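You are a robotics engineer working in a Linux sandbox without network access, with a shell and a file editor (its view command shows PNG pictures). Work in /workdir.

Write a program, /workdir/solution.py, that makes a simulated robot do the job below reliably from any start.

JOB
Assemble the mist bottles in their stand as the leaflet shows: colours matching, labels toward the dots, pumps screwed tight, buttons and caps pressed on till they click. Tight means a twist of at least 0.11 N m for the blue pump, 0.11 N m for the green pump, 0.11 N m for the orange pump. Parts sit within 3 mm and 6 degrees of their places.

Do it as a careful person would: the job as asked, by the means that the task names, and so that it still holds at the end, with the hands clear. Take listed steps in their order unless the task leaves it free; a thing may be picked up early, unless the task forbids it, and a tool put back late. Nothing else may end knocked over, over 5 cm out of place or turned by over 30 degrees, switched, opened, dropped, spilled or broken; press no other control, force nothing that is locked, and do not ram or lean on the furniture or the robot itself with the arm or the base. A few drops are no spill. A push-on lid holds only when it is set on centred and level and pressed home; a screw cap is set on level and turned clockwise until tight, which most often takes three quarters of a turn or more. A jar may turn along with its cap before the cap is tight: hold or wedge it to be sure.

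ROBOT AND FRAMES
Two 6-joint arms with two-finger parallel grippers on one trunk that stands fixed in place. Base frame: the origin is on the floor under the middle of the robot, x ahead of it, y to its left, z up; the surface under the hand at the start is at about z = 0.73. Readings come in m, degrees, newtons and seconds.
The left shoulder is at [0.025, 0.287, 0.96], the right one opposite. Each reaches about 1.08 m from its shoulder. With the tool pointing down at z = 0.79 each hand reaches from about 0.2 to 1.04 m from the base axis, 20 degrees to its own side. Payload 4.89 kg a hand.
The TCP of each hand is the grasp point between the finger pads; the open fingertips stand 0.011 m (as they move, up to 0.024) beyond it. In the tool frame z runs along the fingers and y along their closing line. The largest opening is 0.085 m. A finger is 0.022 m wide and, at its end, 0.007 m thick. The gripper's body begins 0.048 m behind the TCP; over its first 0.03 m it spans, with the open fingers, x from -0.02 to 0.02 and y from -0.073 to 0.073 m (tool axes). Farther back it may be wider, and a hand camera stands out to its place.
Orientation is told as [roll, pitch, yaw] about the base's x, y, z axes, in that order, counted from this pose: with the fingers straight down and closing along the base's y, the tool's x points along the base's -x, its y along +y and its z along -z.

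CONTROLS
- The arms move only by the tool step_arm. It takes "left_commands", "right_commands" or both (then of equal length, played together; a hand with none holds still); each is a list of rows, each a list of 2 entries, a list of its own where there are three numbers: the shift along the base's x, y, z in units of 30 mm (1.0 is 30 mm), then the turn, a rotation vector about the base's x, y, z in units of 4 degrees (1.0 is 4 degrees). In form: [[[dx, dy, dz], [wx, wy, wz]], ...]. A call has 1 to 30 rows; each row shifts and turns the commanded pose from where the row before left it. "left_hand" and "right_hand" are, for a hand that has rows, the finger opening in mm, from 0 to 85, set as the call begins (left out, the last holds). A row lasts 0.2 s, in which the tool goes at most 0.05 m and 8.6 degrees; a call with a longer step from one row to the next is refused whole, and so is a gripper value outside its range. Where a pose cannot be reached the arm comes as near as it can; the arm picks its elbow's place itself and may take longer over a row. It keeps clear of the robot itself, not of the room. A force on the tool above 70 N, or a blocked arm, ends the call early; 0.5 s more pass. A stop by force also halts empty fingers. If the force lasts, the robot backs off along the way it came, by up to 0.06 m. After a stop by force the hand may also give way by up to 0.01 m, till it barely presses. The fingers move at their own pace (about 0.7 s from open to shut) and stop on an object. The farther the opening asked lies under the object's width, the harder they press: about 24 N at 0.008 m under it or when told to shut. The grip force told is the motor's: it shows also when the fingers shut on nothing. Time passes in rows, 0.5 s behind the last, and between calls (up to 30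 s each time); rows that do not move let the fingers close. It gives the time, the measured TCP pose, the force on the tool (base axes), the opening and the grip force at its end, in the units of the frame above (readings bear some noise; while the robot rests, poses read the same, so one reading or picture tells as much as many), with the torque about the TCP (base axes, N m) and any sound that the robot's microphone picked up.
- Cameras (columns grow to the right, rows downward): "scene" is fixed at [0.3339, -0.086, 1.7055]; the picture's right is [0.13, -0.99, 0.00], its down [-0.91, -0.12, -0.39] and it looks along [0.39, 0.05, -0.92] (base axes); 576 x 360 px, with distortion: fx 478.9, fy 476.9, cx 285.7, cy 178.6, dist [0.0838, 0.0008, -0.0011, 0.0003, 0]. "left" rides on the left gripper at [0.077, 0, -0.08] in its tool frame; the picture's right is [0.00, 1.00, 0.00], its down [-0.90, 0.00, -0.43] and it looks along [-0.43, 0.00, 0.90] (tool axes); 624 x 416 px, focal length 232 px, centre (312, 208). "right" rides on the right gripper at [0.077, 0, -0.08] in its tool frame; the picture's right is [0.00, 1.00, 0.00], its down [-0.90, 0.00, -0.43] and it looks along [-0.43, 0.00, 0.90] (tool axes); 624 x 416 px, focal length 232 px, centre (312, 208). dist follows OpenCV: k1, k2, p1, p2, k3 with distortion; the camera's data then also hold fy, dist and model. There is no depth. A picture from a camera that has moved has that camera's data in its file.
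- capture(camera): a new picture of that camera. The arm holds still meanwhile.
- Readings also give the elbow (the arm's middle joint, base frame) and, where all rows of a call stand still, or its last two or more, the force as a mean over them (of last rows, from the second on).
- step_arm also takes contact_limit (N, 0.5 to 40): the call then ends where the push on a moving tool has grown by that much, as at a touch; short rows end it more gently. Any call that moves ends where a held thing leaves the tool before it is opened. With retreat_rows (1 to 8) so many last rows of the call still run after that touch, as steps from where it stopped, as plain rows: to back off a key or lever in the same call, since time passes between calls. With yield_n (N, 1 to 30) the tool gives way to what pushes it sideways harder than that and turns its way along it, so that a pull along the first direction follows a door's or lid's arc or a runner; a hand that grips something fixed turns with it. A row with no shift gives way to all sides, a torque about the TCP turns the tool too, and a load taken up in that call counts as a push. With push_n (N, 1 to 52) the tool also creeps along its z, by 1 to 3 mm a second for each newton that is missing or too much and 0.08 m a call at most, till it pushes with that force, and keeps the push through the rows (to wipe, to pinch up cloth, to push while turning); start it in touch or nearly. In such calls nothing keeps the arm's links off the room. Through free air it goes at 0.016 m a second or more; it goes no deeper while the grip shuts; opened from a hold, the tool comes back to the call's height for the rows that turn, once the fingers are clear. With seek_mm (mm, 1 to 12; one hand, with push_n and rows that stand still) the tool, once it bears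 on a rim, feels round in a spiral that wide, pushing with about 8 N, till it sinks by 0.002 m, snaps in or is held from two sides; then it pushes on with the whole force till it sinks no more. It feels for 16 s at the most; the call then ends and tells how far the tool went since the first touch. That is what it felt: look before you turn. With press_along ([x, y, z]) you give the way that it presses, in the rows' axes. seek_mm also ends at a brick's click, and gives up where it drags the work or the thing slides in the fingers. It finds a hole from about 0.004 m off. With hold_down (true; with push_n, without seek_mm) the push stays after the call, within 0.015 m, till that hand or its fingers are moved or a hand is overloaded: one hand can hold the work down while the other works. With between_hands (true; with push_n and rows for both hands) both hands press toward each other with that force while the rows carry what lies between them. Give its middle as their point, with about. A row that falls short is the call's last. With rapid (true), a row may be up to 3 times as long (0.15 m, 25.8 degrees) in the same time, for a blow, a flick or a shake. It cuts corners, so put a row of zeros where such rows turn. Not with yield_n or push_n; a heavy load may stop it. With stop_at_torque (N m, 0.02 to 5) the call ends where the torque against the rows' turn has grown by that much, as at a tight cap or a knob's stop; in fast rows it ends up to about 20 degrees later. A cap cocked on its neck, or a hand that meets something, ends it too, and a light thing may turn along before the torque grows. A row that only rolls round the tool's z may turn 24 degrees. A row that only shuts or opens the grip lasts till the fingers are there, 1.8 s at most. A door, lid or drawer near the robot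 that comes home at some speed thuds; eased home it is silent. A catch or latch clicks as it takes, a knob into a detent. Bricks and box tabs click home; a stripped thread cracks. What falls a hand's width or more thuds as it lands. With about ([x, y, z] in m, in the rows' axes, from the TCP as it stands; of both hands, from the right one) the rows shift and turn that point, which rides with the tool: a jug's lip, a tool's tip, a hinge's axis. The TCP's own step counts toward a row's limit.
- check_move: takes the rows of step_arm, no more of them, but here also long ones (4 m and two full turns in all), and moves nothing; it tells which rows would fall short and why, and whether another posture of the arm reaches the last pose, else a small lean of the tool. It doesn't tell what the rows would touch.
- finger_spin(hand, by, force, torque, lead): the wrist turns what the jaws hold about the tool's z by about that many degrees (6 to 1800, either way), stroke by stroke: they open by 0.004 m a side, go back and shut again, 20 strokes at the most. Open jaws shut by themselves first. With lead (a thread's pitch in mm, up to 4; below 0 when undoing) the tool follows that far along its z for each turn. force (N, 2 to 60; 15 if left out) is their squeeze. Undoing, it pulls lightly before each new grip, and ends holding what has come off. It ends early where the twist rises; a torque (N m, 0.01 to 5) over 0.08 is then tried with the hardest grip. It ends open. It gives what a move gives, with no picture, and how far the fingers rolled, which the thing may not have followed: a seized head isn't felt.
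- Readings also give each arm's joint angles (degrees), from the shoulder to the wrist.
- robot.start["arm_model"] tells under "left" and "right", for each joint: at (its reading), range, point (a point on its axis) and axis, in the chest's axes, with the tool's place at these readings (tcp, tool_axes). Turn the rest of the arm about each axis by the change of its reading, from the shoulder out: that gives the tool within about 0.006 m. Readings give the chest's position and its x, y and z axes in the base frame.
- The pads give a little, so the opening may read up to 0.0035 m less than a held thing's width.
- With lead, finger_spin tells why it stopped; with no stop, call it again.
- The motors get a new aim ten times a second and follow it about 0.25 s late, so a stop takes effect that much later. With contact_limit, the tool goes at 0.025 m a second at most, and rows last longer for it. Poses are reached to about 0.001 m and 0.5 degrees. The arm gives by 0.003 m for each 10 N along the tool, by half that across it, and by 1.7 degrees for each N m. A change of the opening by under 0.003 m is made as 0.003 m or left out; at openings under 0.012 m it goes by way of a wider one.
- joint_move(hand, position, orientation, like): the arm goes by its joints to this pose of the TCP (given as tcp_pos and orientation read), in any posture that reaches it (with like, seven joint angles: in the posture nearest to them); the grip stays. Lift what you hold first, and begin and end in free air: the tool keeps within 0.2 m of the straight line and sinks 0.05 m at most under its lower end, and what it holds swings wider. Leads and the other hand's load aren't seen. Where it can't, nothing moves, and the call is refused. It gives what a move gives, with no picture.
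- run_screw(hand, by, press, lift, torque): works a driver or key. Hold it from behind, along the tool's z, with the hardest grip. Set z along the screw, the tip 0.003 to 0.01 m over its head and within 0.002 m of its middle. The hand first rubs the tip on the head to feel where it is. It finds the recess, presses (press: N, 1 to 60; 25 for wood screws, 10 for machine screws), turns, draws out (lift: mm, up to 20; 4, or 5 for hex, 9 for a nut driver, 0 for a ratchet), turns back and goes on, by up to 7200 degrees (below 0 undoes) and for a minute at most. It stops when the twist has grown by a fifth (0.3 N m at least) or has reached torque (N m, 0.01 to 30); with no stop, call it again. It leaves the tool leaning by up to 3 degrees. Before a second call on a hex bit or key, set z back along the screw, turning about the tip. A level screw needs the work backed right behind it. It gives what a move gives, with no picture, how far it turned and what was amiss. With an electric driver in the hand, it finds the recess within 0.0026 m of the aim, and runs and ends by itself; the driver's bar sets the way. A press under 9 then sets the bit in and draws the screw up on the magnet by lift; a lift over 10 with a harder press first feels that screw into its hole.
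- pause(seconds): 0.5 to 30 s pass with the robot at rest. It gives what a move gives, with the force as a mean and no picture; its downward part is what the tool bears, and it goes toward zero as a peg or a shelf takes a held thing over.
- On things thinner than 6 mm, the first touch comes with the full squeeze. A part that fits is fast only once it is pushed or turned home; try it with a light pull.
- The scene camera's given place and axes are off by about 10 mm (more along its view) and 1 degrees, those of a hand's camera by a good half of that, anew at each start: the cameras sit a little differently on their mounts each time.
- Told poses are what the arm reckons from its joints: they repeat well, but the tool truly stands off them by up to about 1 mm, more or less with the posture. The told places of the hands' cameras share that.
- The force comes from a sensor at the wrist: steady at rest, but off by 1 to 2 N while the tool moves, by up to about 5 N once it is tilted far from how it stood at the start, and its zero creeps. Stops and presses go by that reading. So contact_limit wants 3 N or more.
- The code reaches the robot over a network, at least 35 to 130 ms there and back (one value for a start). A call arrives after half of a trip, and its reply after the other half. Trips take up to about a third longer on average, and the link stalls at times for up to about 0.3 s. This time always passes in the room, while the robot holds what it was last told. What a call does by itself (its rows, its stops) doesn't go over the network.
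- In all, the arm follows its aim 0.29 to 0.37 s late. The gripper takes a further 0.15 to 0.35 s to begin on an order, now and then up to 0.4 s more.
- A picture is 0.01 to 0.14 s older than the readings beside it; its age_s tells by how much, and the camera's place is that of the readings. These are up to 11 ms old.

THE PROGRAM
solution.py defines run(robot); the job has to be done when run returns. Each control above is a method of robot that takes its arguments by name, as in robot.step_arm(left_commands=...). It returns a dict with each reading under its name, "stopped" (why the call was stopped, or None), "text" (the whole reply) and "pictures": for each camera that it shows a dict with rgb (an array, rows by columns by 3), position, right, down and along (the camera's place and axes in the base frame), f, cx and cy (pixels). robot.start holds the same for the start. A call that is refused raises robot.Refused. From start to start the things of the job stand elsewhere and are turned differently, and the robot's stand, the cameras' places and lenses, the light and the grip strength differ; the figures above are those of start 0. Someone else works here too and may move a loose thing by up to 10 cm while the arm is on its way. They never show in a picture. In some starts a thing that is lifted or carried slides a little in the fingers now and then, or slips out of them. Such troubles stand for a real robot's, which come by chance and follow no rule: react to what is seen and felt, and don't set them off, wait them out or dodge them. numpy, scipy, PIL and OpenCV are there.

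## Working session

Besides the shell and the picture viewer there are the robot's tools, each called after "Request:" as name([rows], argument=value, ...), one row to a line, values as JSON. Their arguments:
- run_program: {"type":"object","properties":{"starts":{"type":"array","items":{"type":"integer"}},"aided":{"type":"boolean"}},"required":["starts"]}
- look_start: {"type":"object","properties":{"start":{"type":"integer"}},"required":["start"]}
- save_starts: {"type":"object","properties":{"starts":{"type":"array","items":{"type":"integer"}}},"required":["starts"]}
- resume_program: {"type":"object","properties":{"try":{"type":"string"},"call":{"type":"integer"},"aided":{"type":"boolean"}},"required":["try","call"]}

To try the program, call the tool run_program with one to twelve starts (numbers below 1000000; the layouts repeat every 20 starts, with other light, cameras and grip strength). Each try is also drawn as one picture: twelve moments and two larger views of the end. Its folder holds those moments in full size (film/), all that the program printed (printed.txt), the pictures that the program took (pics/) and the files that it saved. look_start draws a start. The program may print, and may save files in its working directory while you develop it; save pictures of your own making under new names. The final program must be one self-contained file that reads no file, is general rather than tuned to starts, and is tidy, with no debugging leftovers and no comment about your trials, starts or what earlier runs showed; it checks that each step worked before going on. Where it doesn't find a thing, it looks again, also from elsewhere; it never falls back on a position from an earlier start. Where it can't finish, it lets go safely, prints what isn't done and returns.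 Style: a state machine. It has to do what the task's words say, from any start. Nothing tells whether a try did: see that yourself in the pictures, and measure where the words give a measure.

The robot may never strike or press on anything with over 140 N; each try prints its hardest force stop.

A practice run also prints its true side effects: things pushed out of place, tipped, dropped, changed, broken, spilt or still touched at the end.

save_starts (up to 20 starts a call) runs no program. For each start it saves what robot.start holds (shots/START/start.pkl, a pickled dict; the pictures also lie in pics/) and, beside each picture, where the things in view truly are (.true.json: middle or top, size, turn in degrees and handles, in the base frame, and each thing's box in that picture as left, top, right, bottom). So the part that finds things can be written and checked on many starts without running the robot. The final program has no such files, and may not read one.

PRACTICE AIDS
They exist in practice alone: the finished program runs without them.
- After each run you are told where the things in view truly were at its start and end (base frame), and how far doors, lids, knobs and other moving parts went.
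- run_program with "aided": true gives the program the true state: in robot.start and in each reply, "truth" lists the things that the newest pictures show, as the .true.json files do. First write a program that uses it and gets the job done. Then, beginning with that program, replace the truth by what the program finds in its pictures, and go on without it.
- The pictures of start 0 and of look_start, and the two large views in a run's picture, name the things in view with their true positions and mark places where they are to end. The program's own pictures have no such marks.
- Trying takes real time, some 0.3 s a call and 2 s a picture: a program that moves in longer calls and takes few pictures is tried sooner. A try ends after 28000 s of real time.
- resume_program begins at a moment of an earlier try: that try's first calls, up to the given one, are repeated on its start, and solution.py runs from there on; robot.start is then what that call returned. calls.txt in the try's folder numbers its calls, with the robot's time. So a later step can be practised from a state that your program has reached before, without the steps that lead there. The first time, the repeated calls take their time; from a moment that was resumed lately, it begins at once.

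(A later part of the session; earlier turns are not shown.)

```bash
cd /workdir/dev; cat src/80_job.py
```

```text
# ----------------------------------------------------------------------------------------- the job

State = enum.Enum("State", "FIND_BOARD CALIBRATE SURVEY CHOOSE LOOK PLAN PICK SET_DOWN FIT SCREW "
                           "INSPECT RECOVER FINISH")

LOOKOUTS = ((480, 250, 1060), (600, 200, 1080), (380, 330, 1080))
PARKING = (400, 450, 1030)
# Yaw, pitch and roll of the tool, and how far to the side of the picture the stand is.
CALIBRATION_VIEWS = ((0, -25, 0, 0.45), (0, 25, 0, -0.45), (75, 0, -20, 0.3), (-80, -25, 0, -0.5),
                     (-100, 20, 20, 0.5), (-160, -15, 0, 0))
STAND_BORNE_OUT = 0.65
BRACING_FORCE = 15.0
MAX_SETBACKS = 60


def sameness(ways, target, views):
    """How much each direction from a target repeats those of some views."""
    return sum(2 * np.exp((ways @ unit(view.eye - target) - 1) / 0.35) for view in views)


class Job:
    """The state machine. Each state is a method that does its step and names the next state."""

    def __init__(self, robot):
        self.robot = robot
        self.world = World()
        self.arms = [Arm(robot, "left"), Arm(robot, "right")]
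        self.arm = self.arms[0]       # the one at work
        self.views = []               # the pictures since a part was last moved
        self.close_views = []         # those of them that were taken for the part at hand
        self.part = None
        self.aside = False            # whether it is only to be moved out of the way
        self.plan_made = None
        self.origin = None            # its pose when it was taken
        self.lookouts = list(LOOKOUTS)
        self.setbacks = 0

    # ---- moving

    def other(self, arm):
        return self.arms[arm is self.arms[0]]

    def planner(self, arm=None):
        arm = arm or self.arm
        return Planner(self.world, arm, self.other(arm))

    def go(self, goal, opening=None, arm=None, settle=0):
        """Travel to a pose; the jaws narrow before the way and widen after it."""
        arm = arm or self.arm
        narrow = opening if opening is not None and opening < arm.opening - 3 else None
        stops = self.planner(arm).route(goal, narrow or arm.opening)
        if stops is None:
            raise Setback(f"the {arm.name} arm finds no free way")
        arm.move(*stops, opening=narrow, settle=settle)
        if opening is not None and opening > arm.opening + 1:
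            arm.set_jaws(opening)

    def park(self, arm):
        goal = tool_pose(np.multiply(PARKING, (1, arm.side, 1)))
        if length(place(arm.aim) - place(goal)) > 20:
            self.go(goal, arm=arm)

    def use(self, arm):
        self.park(self.other(arm))
        self.arm = arm

    def arm_near(self, point):
        return self.arm if abs(point[1]) < 60 else self.arms[int(point[1] < 0)]

    def let_go(self, pose):
        """Open the jaws and back off along the fingers; the part stays in the given pose."""
        arm, part = self.arm, self.part
        arm.set_jaws(self.plan_made.width + PLAY)
        arm.load, part.held, part.pose, part.last_place = None, False, pose, place(pose)
        self.views, self.close_views = [], []
        arm.way_out = arm.aim @ shift(0, 0, -APPROACH)
        arm.back_off()

    # ---- seeing

    def snap(self, arm=None):
        """Take a picture; it also tells just where the tool stands."""
        arm = arm or self.arm
        picture = self.robot.capture(camera=arm.name)["pictures"][arm.name]
        screens = np.concatenate([self.planner(arm).other_arm(), arm.aim @ arm.load_boxes()])
        view = View(arm, picture, screens)
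        arm.bias += 0.2 * (place(arm.measured()) - place(view.tool))
        arm.aim = view.tool
        self.views = self.views[-24:] + [view]
        return view

    def look_at(self, points, distances, cost, without=(), opening=40.0):
        opening = None if self.arm.load else min(self.arm.opening, opening)
        planner = self.planner()
        width = opening or self.arm.opening
        for tool in planner.viewpoints(points, distances, cost, width, without)[:12]:
            if planner.route(tool, width):
                self.go(tool, opening, settle=2)
                return self.snap()
        raise Setback("there is no viewpoint")

    def review(self):
        """Forget loose parts whose places are seen empty, and look for the unknown ones."""
        world = self.world
        for part in world.parts:
            if part.pose is not None and not part.mounted:
                if Finder(world, part, self.views[-1:]).is_gone(part.pose):
                    part.pose = None
        for kinds, colour in itertools.product(([BOTTLE], [PUMP, CAP, BUTTON]), COLOURS):
            finds = {part: Finder(world, part, self.views).search() for part in world.missing()
                     if part.kind in kinds and part.colour == colour}
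            taken = []
            for part in sorted(finds, key=lambda part: -finds[part][0]):
                pose = finds[part][1]
                if pose is not None and any(length(place(pose) - other) < 60 for other in taken):
                    pose = Finder(world, part, self.views).search()[1]
                if pose is not None:
                    part.pose, part.last_place = pose, place(pose)
                    taken.append(place(pose))

    def locate_stand(self):
        """Measure the stand from the front; if it has been moved, look for it."""
        world, earlier = self.world, []
        target, front = place(world.stand), world.stand[:3, :3] @ unit(Z - 1.2 * X)
        riders = [part for part in world.parts if part.mounted]
        for distances in ((200, 240), (330, 380), (330, 380), (260, 330), (380, 450)):
            view = self.look_at(carry(world.stand, ring(60, 0, 6) * (0.5, 1, 0)), distances,
                                lambda ways: 4 * (1 - ways @ front) + sameness(ways, target, earlier),
                                riders)
            earlier.append(view)
            for found in (seek_stand(view, world.stand, world.part_boxes())[0],
                          find_stand(view, world.stand[2, 3])[0]):
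                if found is not None:
                    boxes = found @ inv(world.stand) @ world.part_boxes(set(world.parts) - set(riders))
                    found = fit_stand([view], shift(0, 0, target[2] - found[2, 3]) @ found, boxes)[0]
                    found, backing = check_stand(view, found, boxes)
                    dev_note("located", place(found) - target, heading(found), backing)
                    if backing > STAND_BORNE_OUT - 0.04 * len(earlier):
                        world.set_stand(found)
                        return
        raise Setback("the stand is not to be found")

    def follow_stand(self, view):
        """Tell whether a picture shows the stand in its place; if not, find that place anew."""
        stand, backing = check_stand(view, self.world.stand, self.world.part_boxes())
        dev_note("stand", place(stand - self.world.stand), backing)
        if backing > STAND_BORNE_OUT:
            self.world.set_stand(stand)
        else:
            self.locate_stand()
        return backing > STAND_BORNE_OUT

    def is_gripping(self):
        return abs(self.arm.jaw_gap() - self.plan_made.width + 1) < 3.8

    def check_grip(self):
        if not self.is_gripping():
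            raise Setback(f"the {self.part.name} is not in the hand")

    def follow_load(self, view):
        """Notice whether the part has slid in the fingers."""
        self.check_grip()
        hold = Finder(self.world, self.part, [view.unscreened()]).slid_hold(self.arm.hold)
        if hold is not None:
            print(f"The {self.part.name} has slid in the fingers.")
            dev_note("slid", place(hold - self.arm.hold), angle_between(hold, self.arm.hold))
            self.arm.hold = hold

    def hover(self, target, rise):
        """Bring the part to wait above a target, which is asked for anew after each picture."""
        arm, stand_seen = self.arm, not self.plan_made.direct
        for _ in range(6):
            self.go(shift(0, 0, rise) @ target() @ inv(arm.hold), settle=2)
            view = self.snap()
            self.follow_load(view)
            if not stand_seen:
                self.follow_stand(view)
                stand_seen = True
            above = shift(0, 0, rise) @ target() @ inv(arm.hold)
            if length(place(above) - place(arm.aim)) < 4 and angle_between(above, arm.aim) < 3:
                return above
        raise Setback(f"the {self.part.name} does not come to rest over its place")

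    # ---- the states

    def find_board(self):
        if not self.lookouts:
            print("The board and the stand were not found.")
            return State.FINISH
        lookout, self.views = self.lookouts.pop(0), []
        for arm in self.arms:
            arm.move(shift(0, 0, max(0, 1000 - arm.aim[2, 3])) @ arm.aim,
                     tool_pose(np.multiply(lookout, (1, arm.side, 1))), settle=2)
            self.snap(arm)
        self.world.board = find_board(self.views)
        if self.world.board is None:
            return State.FIND_BOARD
        for view in self.views:
            view.arm.board_colour = board_colour(view, self.world.board)
        fits = [find_stand(view, self.world.board[2, 3] + STAND_HEIGHT) for view in self.views]
        stand, backing = max(fits, key=lambda fit: fit[1])
        if backing < 0.35:
            return State.FIND_BOARD
        self.world.stand = stand
        return State.CALIBRATE

    def calibrate(self):
        """Find out from views of the stand how each camera sits on its hand."""
        world = self.world
        for arm in self.arms:
            self.use(arm)
            for yaw, pitch, roll, aside in CALIBRATION_VIEWS:
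                attitude = tool_pose(ORIGIN, yaw * arm.side, pitch, roll * arm.side)
                sight = unit(np.array([aside * arm.side, -0.3, 1]))
                spots = carry(attitude @ CAMERA, np.arange(180, 380, 15)[:, None] * sight)
                tools = frame(place(world.stand) - spots) @ attitude
                tools = tools[arm.reaches(tools)]
                tools = tools[clearance(arm.body(tools), self.planner().obstacles()) > 12]
                if len(tools) and self.planner().route(tools[0], arm.opening):
                    self.go(tools[0], settle=2)
                    self.snap()
            views = [view for view in self.views if view.arm is arm]
            stand, backing = calibrate(arm, views, world.stand)
            dev_note("calibrated", len(views), backing, place(stand), heading(stand), place(arm.mount))
            if backing < 0.4 or len(views) < 4:
                arm.mount = np.eye(4)
                return State.FIND_BOARD
            if arm is self.arms[0]:
                world.stand = stand
            elif length(place(world.stand) - place(stand)) < 6:
                arm.offset = arm.offset + place(world.stand) - place(stand)
        world.slots = read_dots(self.views, world.stand)
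        world.board[2, 3] = world.stand[2, 3] - STAND_HEIGHT
        world.board = fit_board(self.views, world.board, world.fixtures())[0]
        self.review()
        return State.SURVEY

    def survey(self):
        """Look wherever a missing part may lie unseen, the likeliest places first."""
        world = self.world
        grid = place(shift(*np.mgrid[-330:211:20, -470:471:20], 0))
        cells = carry(world.board, grid)
        cells[..., 2] = world.height(cells.reshape(-1, 3)).reshape(grid.shape[:2]) + 7
        odds = np.exp(-length((np.abs(grid[..., :2]) - BOARD_HALF).clip(0)) / 150)
        odds[hidden(cells + 60 * Z, cells, world.fixtures()[len(RACK):])] = 0
        for _ in range(12):
            if not world.missing():
                break
            chance = odds * sum(1 if part.last_place is None else
                                0.05 + np.exp(-(length((cells - part.last_place)[..., :2]) / 130) ** 2)
                                for part in world.missing())
            for view in self.views:
                chance *= 1 - 0.8 * view.sees(cells, world.things()) * ramp(
                    length(cells - view.eye), 480, 330)
            best = np.unravel_index((chance * gaussian_filter(chance, 3)).argmax(), chance.shape)
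            target = cells[best]
            odds[length(cells - target) < 30] *= 0.3
            self.use(self.arm_near(target))
            earlier = [view for view in self.views if view.sees(target[None], world.things())[0]]
            try:
                self.look_at(target + ring(6, 0, 4), (270, 330), lambda ways: 2 * (1 - ways[:, 2])
                             + sameness(ways, target, earlier), opening=FULL_OPENING)
            except Setback:
                odds[length(cells - target) < 60] = 0
            self.review()
        for part in world.missing():
            print(f"The {part.name} was not found.")
            part.attempts += MAX_ATTEMPTS // 3 + 1
        return State.CHOOSE

    def choose(self):
        """Take up the next part in the leaflet's order."""
        world = self.world
        self.close_views, self.aside = [], False
        for kind in KINDS:
            due = world.due(kind)
            if any(part.pose is None for part in due):
                return State.SURVEY
            if due:
                self.part = min(due, key=lambda part: (
                    part.attempts, length(place(part.pose) - place(world.stand) + 150 * X)))
                return State.SCREW if self.part.mounted else State.LOOK
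            if any(part.kind is kind and part.done and not part.inspected for part in world.parts):
                return State.INSPECT
        return State.FINISH

    def look(self):
        """Measure the part from close by, and see where its label or its hole is."""
        world, part = self.world, self.part
        if not self.close_views:
            self.use(self.arm_near(place(part.pose)))
        unseen = Finder(world, part, self.close_views).orient(part.pose)[2]

        def cost(ways):
            return (((np.degrees(np.arcsin(ways[:, 2])) - 48) / 25) ** 2
                    + sameness(ways, place(part.pose), self.close_views)
                    - 2 * ramp(ways @ unseen.T, 0.2, 0.6).sum(1))

        distances = (170, 210) if part.kind is BOTTLE else (120, 150, 190)
        view = self.look_at(carry(part.pose, part.kind.points[::4]), distances, cost, [part])
        self.close_views.append(view)
        finder = Finder(world, part, self.close_views)
        if Finder(world, part, [view]).is_gone(part.pose):
            return self.lose_sight([part])
        pose, backing = finder.fit(place(part.pose), SLIDE_AND_RISE)
        pose, sure, _ = finder.orient(pose)
        if len(self.close_views) > 1:
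            pose, backing = refine(pose, SLIDE_AND_RISE, finder.measure, (2,))
        dev_note("look", place(pose), slant(pose), backing, sure)
        if backing > BORNE_OUT:
            part.pose, part.last_place = pose, place(pose)
        if len(self.close_views) < (2 if backing > WELL_BORNE_OUT and sure > 0.8 else 4):
            return State.LOOK
        if backing > BORNE_OUT:
            return State.PLAN
        return self.lose_sight([other for other in world.parts
                                if other.colour == part.colour and not other.mounted])

    def lose_sight(self, parts):
        print(f"The {self.part.name} is not where it was seen.")
        self.part.attempts += 1
        for part in parts:
            part.pose = None
        self.views = self.views[-1:]
        self.review()
        return State.CHOOSE

    def plan(self):
        """Choose a grasp; where there is none, try the other arm, and then make room."""
        world, part = self.world, self.part
        part.attempts += 1
        for arm in (self.arm, self.other(self.arm)):
            planner = self.planner(arm)
            if part.attempts > 1:
                planner.play, planner.brush = TIGHT_PLAY, min(2.0 * part.attempts - 3, 12)
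            if arm is not self.arm:
                self.use(arm)
            self.plan_made = planner.plan(part, self.aside)
            if self.plan_made:
                return State.PICK
        print(f"There is no room to take the {part.name}.")
        near = [other for other in world.parts if other is not part and not other.mounted
                and other.pose is not None and other.kind is not PUMP
                and length(place(other.pose) - place(part.pose)) < 90]
        if part.attempts > 3 and near and not self.aside:
            self.part = min(near, key=lambda other: length(place(other.pose) - place(part.pose))
                            + 20 * other.attempts)
            self.close_views, self.aside = [], True
            return State.LOOK
        return State.CHOOSE

    def pick(self):
        arm, part, plan = self.arm, self.part, self.plan_made
        self.go(part.pose @ inv(plan.hold) @ shift(0, 0, -APPROACH), plan.opening, settle=2)
        pose, backing = Finder(self.world, part, [self.snap()]).follow(part.pose)
        dev_note("before", place(pose) - place(part.pose), angle_between(pose, part.pose), backing)
        if backing is not None and (backing < BORNE_OUT or length(place(pose - part.pose)) > 4):
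            print(f"The {part.name} has moved.")
            self.close_views = []
            return State.LOOK
        part.pose, goal = pose, pose @ inv(plan.hold)
        arm.way_out = goal @ shift(0, 0, -APPROACH)
        arm.move(goal @ shift(0, 0, -APPROACH + 12))
        left = arm.feel(goal)
        if left > 2.5:
            raise Setback(f"the fingers met something on their way to the {part.name}")
        if left:
            arm.move(arm.aim @ shift(0, 0, -0.7))
        arm.set_jaws(plan.width - SQUEEZE)
        self.check_grip()
        view = self.snap()
        arm.load, arm.hold, self.origin = part, plan.hold.copy(), pose
        arm.hold[[0, 2], 3] = place(inv(view.tool) @ pose)[[0, 2]]
        part.held, part.pose, self.views = True, None, []
        arm.way_out = arm.aim @ shift(0, 0, -plan.draw)
        arm.back_off()
        self.check_grip()
        return State.FIT if plan.direct else State.SET_DOWN

    def set_down(self):
        """Stand or lay the part on a free spot; failing that, put it back where it was."""
        arm, part, rise = self.arm, self.part, 2 * HOVER
        self.plan_made = self.plan_made._replace(direct=False)
        self.follow_load(self.snap())
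        target = self.planner().resting_place(part, arm.hold, self.plan_made.width)
        if target is None:
            target, rise = self.origin, self.plan_made.draw
        arm.way_out = above = self.hover(lambda: target, rise)
        arm.move(above)
        left = arm.feel(shift(0, 0, -rise - 3) @ above, step=2.5)
        dev_note("set down", left)
        if left > 9:
            raise Setback(f"the {part.name} met something on its way down")
        self.let_go(arm.aim @ arm.hold)
        return State.CHOOSE if self.aside or part.attempts >= MAX_ATTEMPTS else State.LOOK

    def fit(self):
        """Lower the part onto its seat, and press a button or a cap till it clicks."""
        world, arm, part, kind = self.world, self.arm, self.part, self.part.kind
        end = self.planner().seat_tool(part, arm.hold, self.plan_made.width)
        if end is None:
            print(f"The {part.name} cannot be seated as it is held.")
            return State.SET_DOWN
        spin = inv(world.seat(part)) @ end[0] @ arm.hold
        rise = kind.entry + HOVER
        arm.way_out = above = self.hover(lambda: world.seat(part) @ spin, rise)
        arm.move(above, settle=1)
        dev_aim(self)
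        arm.clicked, goal = False, shift(0, 0, -rise - 2) @ above
        left = arm.feel(shift(0, 0, 22) @ goal) if rise > 40 else 0
        left = left + 22 if left else arm.feel(goal, step=2.0)
        dev_note("lowered", left, arm.read("contact_force"), arm.clicked)
        if left > 5.5:
            arm.push(8.0, seek_mm=4)
            dev_note("sought", arm.reply["stopped"])
            left = arm.feel(frame((*place(arm.aim)[:2], goal[2, 3]), goal[:3, :3]), step=2.0)
            dev_note("lowered", left, arm.read("contact_force"), arm.clicked)
        if left > 5.5:
            raise Setback(f"the {part.name} does not go in")
        if kind.bore and not arm.clicked:
            arm.push(CLICK_FORCE)
            if not arm.clicked:
                raise Setback(f"the {part.name} does not click")
        self.check_grip()
        part.mounted, part.done = True, kind is not PUMP
        if kind is PUMP and slant(arm.aim) > 178:
            arm.load, part.held, part.pose = None, False, world.seat(part)
            return State.SCREW
        self.let_go(world.seat(part))
        return State.CHOOSE

    def screw(self):
        """One hand holds the stand down while the other turns the pump until it is tight."""
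        world, part, width = self.world, self.part, 2 * PUMP.radius
        part.attempts += 1
        if self.arm.way_out is None:
            self.reach_for_pump()
        arm, helper = self.arm, self.other(self.arm)
        self.brace(helper)
        rolled, tight = arm.screw(1080, torque=TIGHT_TORQUE)
        dev_note("screwed", rolled, tight)
        if not tight:
            rolled, tight = arm.screw(360, torque=TIGHT_TORQUE)
        if not tight:
            raise Setback(f"the {part.name} does not get tight")
        part.done = True
        part.pose = world.seat(part)
        arm.set_jaws(width + PLAY)
        arm.way_out = arm.aim @ shift(0, 0, -APPROACH)
        arm.back_off()
        helper.back_off()
        self.views = []
        return State.CHOOSE

    def reach_for_pump(self):
        """Put the open fingers round a pump that sits loose on its bottle."""
        world, part, width = self.world, self.part, 2 * PUMP.radius
        self.use(self.arm_near(place(part.pose)))
        arm = self.arm
        self.locate_stand()
        pose, backing = Finder(world, part, self.views[-1:]).follow(part.pose, rise=6.0)
        if backing is not None and backing < BORNE_OUT:
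            part.mounted = False
            raise Setback(f"the {part.name} is not on its bottle")
        grasp = tool_pose(Z * (fingertip(width) - PUMP.grip[1] + pose[2, 3] - part.pose[2, 3]))
        goal = world.seat(part) @ grasp
        self.go(goal @ shift(0, 0, -APPROACH), width + PLAY, settle=1)
        arm.way_out = arm.aim
        if arm.feel(goal) > 2.5:
            raise Setback(f"the fingers met something on their way to the {part.name}")

    def brace(self, helper):
        planner = self.planner(helper)
        for tool in planner.bracing_tools()[:10]:
            above = shift(0, 0, 12) @ tool
            outside = shift(0, 0, 25) @ tool @ shift(0, 0, -APPROACH)
            if planner.route(outside, BRACING_OPENING):
                self.go(outside, BRACING_OPENING, helper)
                helper.way_out = outside
                helper.move(above)
                left = helper.feel(shift(0, 0, -6) @ tool, step=2.5)
                dev_note("braced", left)
                if not 0 < left < 11:
                    raise Setback("the fingers do not meet the stand's top")
                helper.push(BRACING_FORCE, hold_down=True)
                return
        raise Setback("there is no room to hold the stand")

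    def inspect(self):
        """See from the front that the topmost parts sit right; take up again any that doesn't."""
        world, earlier = self.world, []
        self.use(self.arm)
        mounted = [part for part in world.parts if part.mounted]
        doubtful = {part: None for part in mounted if part.done and not part.inspected}
        while doubtful and len(earlier) < 3:
            points = np.array([place(part.pose) for part in mounted])
            front = world.stand[:3, :3] @ unit(np.array([-0.85, 0, 0.5]))
            view = self.look_at(points, (220, 270), lambda ways: 12 * (1 - ways @ front)
                                + 2 * sameness(ways, points.mean(0), earlier), mounted)
            earlier.append(view)
            if not self.follow_stand(view):
                view = self.views[-1]
            for part in list(doubtful):
                part.inspected, doubtful[part] = Finder(world, part, [view]).inspect()
                if part.inspected:
                    del doubtful[part]
        for part, pose in doubtful.items():
            print(f"The {part.name} does not sit right.")
            part.attempts += 3
            part.done, part.mounted = False, part.kind is PUMP and pose is not None
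            part.pose, part.last_place = pose, place(part.pose)
        return State.CHOOSE

    def recover(self):
        """Get the hands clear after a setback, and go on from what is then the case."""
        arm, part = self.arm, self.part
        if part:
            part.attempts += 1
        arm.step(arm.aim[None])
        if arm.load and not self.is_gripping():
            print(f"The {part.name} has slipped out of the fingers.")
            seat, here = self.world.seat(part), place(arm.aim @ arm.hold)
            part.pose = seat if length((here - place(seat))[:2]) < 10 else None
            arm.load, part.held, part.last_place, self.views = None, False, here, []
        if arm.way_out is not None and not arm.load:
            arm.set_jaws(max(self.plan_made.opening, arm.jaw_gap()))
        for either in (arm, self.other(arm)):
            either.back_off()
        if not arm.load:
            return State.CHOOSE if self.world.slots else State.FIND_BOARD
        if not self.plan_made.direct or part.attempts >= MAX_ATTEMPTS:
            return State.SET_DOWN
        return State.FIT if part.kind is PUMP or part.attempts % 3 else State.SET_DOWN

    def after_setback(self, state):
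        """After too many setbacks all parts are given up, so that a held one is put down."""
        self.setbacks += 1
        if self.setbacks >= MAX_SETBACKS:
            for part in self.world.parts:
                part.attempts, part.inspected = MAX_ATTEMPTS, True
        if state is State.FINISH:
            return None
        return State.RECOVER if self.setbacks < MAX_SETBACKS + 5 else State.FINISH

    def finish(self):
        undone = [part.name for part in self.world.parts if not part.done]
        print("Not done: " + ", ".join(undone) if undone else "All three bottles are assembled.")
        if self.world.slots:
            for arm in (self.arm, self.other(self.arm)):
                self.park(arm)
```

```bash
cd /workdir/dev; cat src/90_run.py src/99_dev.py tail.py
```

```text
def run(robot):
    job, state = Job(robot), State.FIND_BOARD
    while state:
        try:
            state = getattr(job, state.name.lower())()
        except Exception as setback:
            print(f"{state.name}: {setback}")
            state = job.after_setback(state)


MAX_SETBACKS = 20


def run(robot):
    job, state = dev_start(robot)
    while state:
        dev_state(job, state)
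        try:
            state = getattr(job, state.name.lower())()
        except Exception as setback:
            if not isinstance(setback, Setback):
                import traceback; print(traceback.format_exc()[-600:]); job.setbacks += 3
            print(f"[{job.robot.n}] {state.name}: {setback}")
            dev_note("SETBACK", str(setback))
            state = job.after_setback(state)
        if state and (DEV.get('stop') and DEV['stop'](job, state) or job.robot.t > 2000):
            dev_state(job, state)
            break
    print('t=%.0f real=%.0f cpu=%.0f calls=%d' % (job.robot.t, _tm.time() - _T0, _tm.process_time(), job.robot.n))


# ============================== development only ==============================
import pickle as _pk, time as _tm, base64 as _b64
np.set_printoptions(suppress=True, precision=2, linewidth=160)


class Recorder:
    def __init__(s, robot):
        s._r, s.start, s.Refused, s.n, s.t = robot, robot.start, robot.Refused, 0, 0
        s.f = open('log.pkl', 'wb'); s.put(('start', {}, dict(robot.start)))
    def put(s, x): _pk.dump(x, s.f); s.f.flush()
    def __getattr__(s, name):
        def call(**kw):
            s.n += 1
            r = getattr(s._r, name)(**kw)
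            s.t = r.get('time', s.t)
            d = dict(r)
            if r.get('pictures'):
                for p in r['pictures'].values(): p['call'] = s.n
                d['pictures'] = {c: dict(p, rgb=cv2.imencode('.png', p['rgb'])[1]) for c, p in r['pictures'].items()}
            s.put((name, kw, d))
            s.last = r
            if r.get('heard') or (r.get('stopped') and 'as much as was asked' not in r['stopped']): dev_note('call', name, r.get('heard'), r.get('stopped'))
            return r
        return call


_vi = View.__init__
def _view_init(self, arm, picture, screens):
    _vi(self, arm, picture, screens); self.call = picture.get('call')
View.__init__ = _view_init


def dev_pack(job):
    def pk(x):
        if isinstance(x, Arm): return ('@arm', job.arms.index(x))
        if isinstance(x, Part): return ('@part', job.world.parts.index(x))
        if isinstance(x, View): return ('@view', x.call, job.arms.index(x.arm), NO_BOXES, x.screens)
        if isinstance(x, Kind): return ('@kind', KINDS.index(x))
        if isinstance(x, Plan): return ('@plan', tuple(x))
        if isinstance(x, list): return [pk(y) for y in x]
        if isinstance(x, set): return ('@set', [pk(y) for y in x])
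        return x
    def d(o, skip): return {k: pk(v) for k, v in vars(o).items() if k not in skip}
    return dict(job=d(job, ('robot', 'world', 'arms')), world=d(job.world, ('parts',)), parts=[d(p, ()) for p in job.world.parts], arms=[d(a, ('robot',)) for a in job.arms])


def dev_unpack(job, snap, log):
    cache = {}
    def up(x):
        if isinstance(x, list): return [up(y) for y in x]
        if isinstance(x, tuple) and x and isinstance(x[0], str) and x[0][:1] == '@':
            if x[0] == '@arm': return job.arms[x[1]]
            if x[0] == '@part': return job.world.parts[x[1]]
            if x[0] == '@kind': return KINDS[x[1]]
            if x[0] == '@plan': return Plan(*x[1]) if len(x[1]) == 5 else Plan(*x[1][:2], x[1][1] + 10, *x[1][2:])
            if x[0] == '@set': return set(up(x[1]))
            if x[1] not in cache:
                arm = job.arms[x[2]]; p = dict(log[x[1]][2]['pictures'][arm.name]); p['rgb'] = cv2.imdecode(p['rgb'], 1)
                cache[x[1]] = View(arm, p, NO_BOXES); cache[x[1]].screens = np.concatenate([x[3], x[4]])
            return cache[x[1]]
        return x.copy() if isinstance(x, np.ndarray) else x
    for o, d in [*zip(job.arms, snap['arms']), *zip(job.world.parts, snap['parts']), (job.world, snap['world']), (job, snap['job'])]:
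        for k, v in d.items(): setattr(o, k, up(v))


def dev_load(path):
    calls, snaps = [], []
    with open(path, 'rb') as f:
        while True:
            try: x = _pk.load(f)
            except (EOFError, _pk.UnpicklingError): break
            (snaps if x[0] == '@state' else calls).append(x)
    return calls, snaps


_T0 = _tm.time()
DEV = {}
_REC = [None]


def dev_note(*a):
    r = _REC[0]
    if r is None:
        if DEV.get('echo'): print('     ', *[round(float(x), 2) if isinstance(x, (float, np.floating)) else x for x in a])
        return
    with open('notes.txt', 'a') as f:
        print('    [%d]' % r.n, *[round(float(x), 2) if isinstance(x, (float, np.floating)) else x for x in a], file=f)


def dev_truth(r):
    return {t['name'].replace('mist ', '').replace('spray ', '').replace('dust ', ''): t for t in r.get('truth') or []}


def dev_aim(job):
    T = dev_truth(job.arm.reply); p = job.part
    if p.name in T and 'bottle stand' in T:
        st = T['bottle stand']; S = frame(1000 * np.array(st['centre'])) @ turn(Z, st['yaw'] + 90.0)
        base = T.get(p.colour + ' ' + KINDS[KINDS.index(p.kind) - 1].name) if p.kind is not BOTTLE else None
        target = 1000 * np.array(base['centre']) if base else place(S @ shift(POCKET_X, job.world.slots[p.colour], 0))
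        c = 1000 * np.array(T[p.name]['centre'])
        dev_note('TRUE aim error', (c - target)[:2], 'z err', c[2] - (job.arm.aim @ job.arm.hold @ shift(0, 0, {BOTTLE: 7, PUMP: -31.5}.get(p.kind, 0)))[2, 3], 'tilt', T[p.name]['tilt'], 'yaw', T[p.name]['yaw'], st['yaw'], 'stand err', (place(job.world.stand) - place(S) - 18 * Z))


def dev_start(robot):
    rec = _REC[0] = Recorder(robot)
    job = Job(rec)
    if DEV.get('resume'):
        snap, pics, state = _pk.loads(_b64.b64decode(DEV['resume']))
        dev_unpack(job, snap, pics)
        for arm in job.arms: arm.reply = robot.start
        return job, State[state]
    return job, State.FIND_BOARD


def dev_state(job, state):
    r = job.robot
    r.put(('@state', state.name, r.n, dev_pack(job)))
    with open('notes.txt', 'a') as f:
        print('[%d] t=%.0f real=%.0f cpu=%.0f %s %s %s' % (r.n, r.t, _tm.time() - _T0, _tm.process_time(), state.name, job.part.name if job.part else '', job.arm.name), file=f)
```

```bash
cd /workdir; ls runs | tail -20; R=$(ls -d runs/016*_3 runs/016*start3* 2>/dev/null | head -1); echo $R; ls runs/016* | head -30
```

```text
011_start9
012_start0
013_start0
014_start2
014_start4
014_start7
014_start9
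015_start7
016_start1
016_start10
016_start11
016_start12
016_start16
016_start18
016_start19
016_start3
016_start5
016_start6
016_start7
016_start8
runs/016_start3
runs/016_start1:
calls.txt
film
film.png
log.pkl
notes.txt
pics
printed.txt
solution.py

runs/016_start10:
calls.txt
film
film.png
log.pkl
notes.txt
pics
printed.txt
solution.py

runs/016_start11:
calls.txt
film
film.png
log.pkl
notes.txt
pics
printed.txt
solution.py
```

```bash
cd /workdir/dev; for f in t20 t26 t33 t37 t38 t39; do echo "== $f"; cat $f.py; done
```

```text
== t20
from off import *
import json,time
def layout(s):
    T={}
    for cam in ['scene','left','right']:
        for t in json.load(open(f'/workdir/shots/{s}/pics/000_{cam}.true.json'))['things']: T[t['name'].replace('mist ','').replace('spray ','').replace('dust ','')]=t
    job=Job(Fake(pickle.load(open(f'/workdir/shots/{s}/start.pkl','rb'))));w=job.world
    w.board=frame(np.r_[1000*np.array(T['bottle board']['centre'][:2]),742]);w.stand=w.board@shift(-46,0,36);w.slots=dict(zip(COLOURS,SLOTS))
    for p in w.parts:
        t=T[p.name];p.pose=frame(1000*np.array(t['centre']))@turn(Z,float(t['yaw']))@turn(X,-float(t['tilt']))@turn(Z,90.)@shift(0,0,{BOTTLE:-7,PUMP:31.5}.get(p.kind,0))
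        if t['tilt']%90==0 and p.kind is not PUMP:
            p.pose[2,3]=w.height(place(p.pose))[0]+(p.kind.radius if t['tilt']==90 else p.kind.half_length)
        p.last_place=place(p.pose)
    for a in job.arms: a.aim=tool_pose(np.multiply(PARKING,(1,a.side,1)))
    return job
def desc(tool):
    return 'tilt %.0f spinhd %.0f'%(180-slant(tool),heading(tool))
if __name__=='__main__':
  for s in map(int,sys.argv[1:]):
    job=layout(s);w=job.world;out=[]
    for kind in KINDS:
        due=[p for p in w.parts if p.kind is kind]
        for rounds in range(9):
            if not due: break
            p=due.pop(0);arm=job.arm_near(place(p.pose));job.arm=arm;pl=job.planner();t0=time.time();o=''
            for a in job.arms: a.aim=tool_pose(np.multiply(PARKING,(1,a.side,1)))
            for n in range(4):
                p.attempts+=1;pl.brush=np.clip(3.0*(p.attempts-1-n),0,9);plan=pl.plan(p)
                if plan is None: o+=' NOPLAN';due.append(p);break
                tool=p.pose@inv(plan.hold);pre=tool@shift(0,0,-APPROACH);arm.aim=tool_pose(np.multiply(PARKING,(1,arm.side,1)))
                ok=pl.route(pre,plan.width+PLAY) is not None
                gap=pl.room(tool[None],[ORIGIN,-axis(tool)*20],plan.width+PLAY,[p],w.beneath(p))[0]
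                o+=' [t%.0f d%.1f x%.1f g%.0f%s%s'%(180-slant(tool),fingertip(plan.width)-plan.hold[2,3],plan.hold[0,3],gap,'' if plan.width==2*p.kind.radius else ' ends','' if ok else ' NOROUTE')
                arm.aim=tool@shift(0,0,-plan.draw);arm.load,arm.hold=p,plan.hold;p.pose=None;p.held=True
                if plan.direct:
                    t=pl.seat_tool(p,plan.hold,plan.width)[0];ok=pl.route(shift(0,0,p.kind.entry+HOVER)@t,plan.width) is not None
                    o+=' seat hd%.0f%s]'%(heading(t),'' if ok else ' NOROUTE');p.mounted=p.done=True;p.pose=w.seat(p);arm.load=None;break
                t=pl.resting_place(p,plan.hold,plan.width)@inv(plan.hold);ok=pl.route(shift(0,0,HOVER*2)@t,plan.width) is not None
                q=t@plan.hold;sl=slant(q);o+=' rest t%.0f sl%.0f @%s%s]'%(180-slant(t),sl,(place(q)-place(w.board))[:2].round(),'' if ok else ' NOROUTE');arm.load=None
                goal=round(sl/90)*90;ax=unit(np.cross(Z,axis(q))+1e-6*X);p.pose=frame(place(q))@turn(ax,goal-sl)@frame(ORIGIN,q[:3,:3]);p.pose[2,3]=742+(p.kind.radius if goal==90 else p.kind.half_length);p.last_place=place(p.pose)
            if n>(p.kind is CAP) or time.time()-t0>4 or 'NO' in o or '-v' in sys.argv[0]: print(s,p.name,arm.name[0],'%.1fs'%(time.time()-t0),o,flush=True)
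== t26
# true in-hand movement of held parts
from off import *
import sys
for run in sys.argv[1:]:
    log=load(run); calls,snaps=log
    out=[]
    for i,s in enumerate(snaps[:-1]):
        if s[1] not in('FIT','SET_DOWN'): continue
        ai=s[3]['job']['arm'][1]; name=['left','right'][ai]; pi=s[3]['job']['part'][1]; pn=s[3]['parts'][pi]['name']
        rel=[]
        for n in range(s[2]-2,snaps[i+1][2]+1):
            d=calls[n][2]
            if name+'_tcp_pos' not in d: continue
            T=dev_truth(d).get(pn)
            if not T or d[name+'_grasp_force']<5: continue
            r,p,y=d[name+'_orientation']; tool=tool_pose(1000*np.array(d[name+'_tcp_pos']),y,p,r)
            rel.append((n,carry(inv(tool),1000*np.array([T['centre']]))[0],T['tilt']))
        if len(rel)>1:
            d=np.array([r[1]-rel[0][1] for r in rel])
            if np.abs(d[:-1]).max(initial=0)>1.3: print(run,s[1],pn,' '.join('[%d](%.0f,%.0f,%.0f|%d)'%(r[0],*x,r[2]) for r,x in zip(rel,d)))
== t33
# in-hand views: tight against free fit
from off import *
import multiprocessing as mp
def fits(job,v,hold):
    x,y,z=v.tool[:3,:3].T
    fr=lambda a,b:np.array([(*(a*x),0,0,0),(*(a*z),0,0,0),(0,0,0,*(b*y))])
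    f=Finder(job.world,job.part,[v.unscreened()])
    p0,s0=refine(v.tool@hold,fr(.5,.5),f.measure,(2,2))
    best=max((refine(v.tool@shift(dx,0,dz)@hold,fr(2,2),f.measure,(4,3,2,2)) for dx,dz in ((0,0),(0,3),(0,-3),(3,0),(-3,0),(0,6))),key=lambda q:q[1])
    return (inv(v.tool)@p0,s0),(inv(v.tool)@best[0],best[1])
def one(run):
    log=load(run);calls,snaps=log;out=[];hold=None
    for k,s in enumerate(snaps[:-1]):
        if s[1] not in('FIT','SET_DOWN'): continue
        job=job_at(log,k);p=job.part;arm=job.arm
        first=snaps[k-1][1]=='PICK'
        if first: hold=arm.hold;ref=None
        for n in range(s[2]-(1 if first else -1),snaps[k+1][2]):
            if calls[n][0]!='capture' or arm.name not in calls[n][2]['pictures']: continue
            v=view_at(log,job,n);(h0,s0),(h1,s1)=fits(job,v,hold)
            rel=carry(inv(v.tool),1000*np.array([truth(log,n)[p.name]['centre']]))[0]
            if ref is None: ref=rel
            ang=lambda h:np.degrees(Rotation.from_matrix((h@inv(hold))[:3,:3]).as_rotvec()[1])
            out.append((run[4:],p.name,n,round(s0,2),round(s1,2),place(h0-hold)[[0,2]].round(1),round(ang(h0),1),place(h1-hold)[[0,2]].round(1),round(ang(h1),1),'true',(rel-ref)[[0,2]].round(0)))
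    return out
if __name__=='__main__':
    rows=sum(mp.Pool(2).map(one,runs(sys.argv[1:])),[])
    print(len(rows),np.percentile([r[3] for r in rows],[0,5,10,25,50]))
    for r in rows:
        if r[3]<.45 or r[4]-r[3]>.1 or length(r[-1])>2.4: print(*r)
== t37
from off import *
def why(job,goal,opening):
    pl=job.planner();arm=job.arm;start=arm.aim
    print('from',place(start),axis(start),arm.spin(start).round(),'to',place(goal),axis(goal),arm.spin(goal).round(),'start reach',arm.reaches(start),'gap',clearance(arm.body(start[None],opening),pl.obstacles(),15.))
    for level,back in CROSSINGS[:8]:
        stops=[start]
        for end in (start,goal):
            if level>end[2,3]+2 or back: stops.append(shift(-back,0,max(level-end[2,3],0))@end)
        stops.append(goal)
        tools=np.concatenate([start[None]]+[arm.path(a,b,12.,4.) for a,b in zip(stops,stops[1:])])
        r=arm.reaches(tools);g=clearance(arm.body(tools,opening),pl.obstacles(),15.)
        c,n,f=arm.wrist(place(tools),axis(tools));span=length(c-WRIST_LINK*f+arm.side*WRIST_OFFSET*n-arm.shoulder)
        print(level,back,len(tools),np.nonzero(~r)[0][:3],g.min().round(1),g.argmin(),span.min().round(),np.abs((axis(tools)*n).sum(-1)).max().round(2),np.abs(arm.spin(tools)).max().round())
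if __name__=='__main__':
    log=load('016_start11')
    k=[k for k,s in enumerate(log[1]) if s[1]=='LOOK' and s[2]==51][-1]
    job=job_at(log,k);p=job.part;arm=job.arm;print(p.name,place(p.pose),arm.name,len(job.close_views),[q.name for q in job.world.missing()])
    pl=job.planner();vs=pl.viewpoints(carry(p.pose,p.kind.points[::4]),(170,210),lambda w:((np.degrees(np.arcsin(w[:,2]))-48)/25)**2,40.,[p]);print(len(vs))
    if vs: why(job,vs[0],40.)
    k=[k for k,s in enumerate(log[1]) if s[1]=='LOOK' and s[2]==202][0]
    job=job_at(log,k);job.arm=job.arms[1];why(job,tool_pose((400,-450,1030)),job.arm.opening)
== t38
from off import *
for run in runs(sys.argv[1:]):
    log=load(run);last=None;out=[]
    for n,c in enumerate(log[0]):
        t=dev_truth(c[2]).get('bottle stand')
        if t:
            k=np.r_[1000*np.array(t['centre'][:2]),t['yaw']]
            if last is not None and np.abs(k-last).max()>.5:
                st=[s for s in log[1] if s[2]<n][-1]
                out.append('%d %s/%s%s %s'%(n,st[1],c[0][:6],'+hold' if c[1].get('hold_down') else '',(k-last).round().astype(int)))
            last=k
    print(run,'; '.join(out[:9]))
== t39
from off import *
for run in runs(sys.argv[1:]):
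    log=load(run);calls=log[0]
    for n,c in enumerate(calls):
        if c[0]!='finger_spin': continue
        h=c[1]['hand'];o='left' if h=='right' else 'right';a,b=calls[n-1][2],c[2]
        Ta,Tb=truth(log,n-1),truth(log,n);s=[s for s in log[1] if s[2]<n][-1];pn=s[3]['parts'][s[3]['job']['part'][1]]['name']
        S=1000*np.array(Ta['bottle stand']['centre']);g=lambda d,k:np.array(d[k])
        print(run[9:],pn[:2],'brace',(1000*g(a,o+'_tcp_pos')-S)[:2].round(),g(a,o+'_orientation').round(),'F',g(a,o+'_contact_force').round(),g(b,o+'_contact_force').round(),'dbr',(1000*(g(b,o+'_tcp_pos')-g(a,o+'_tcp_pos'))).round(),
          'dtcp',(1000*(g(b,h+'_tcp_pos')-g(a,h+'_tcp_pos'))).round(),'dpump',(1000*(np.array(Tb[pn]['centre'])-Ta[pn]['centre'])).round()[:2],'dyaw',Tb['bottle stand']['yaw']-Ta['bottle stand']['yaw'],Tb[pn]['yaw']-Tb[pn.replace('pump','bottle')]['yaw'])
```

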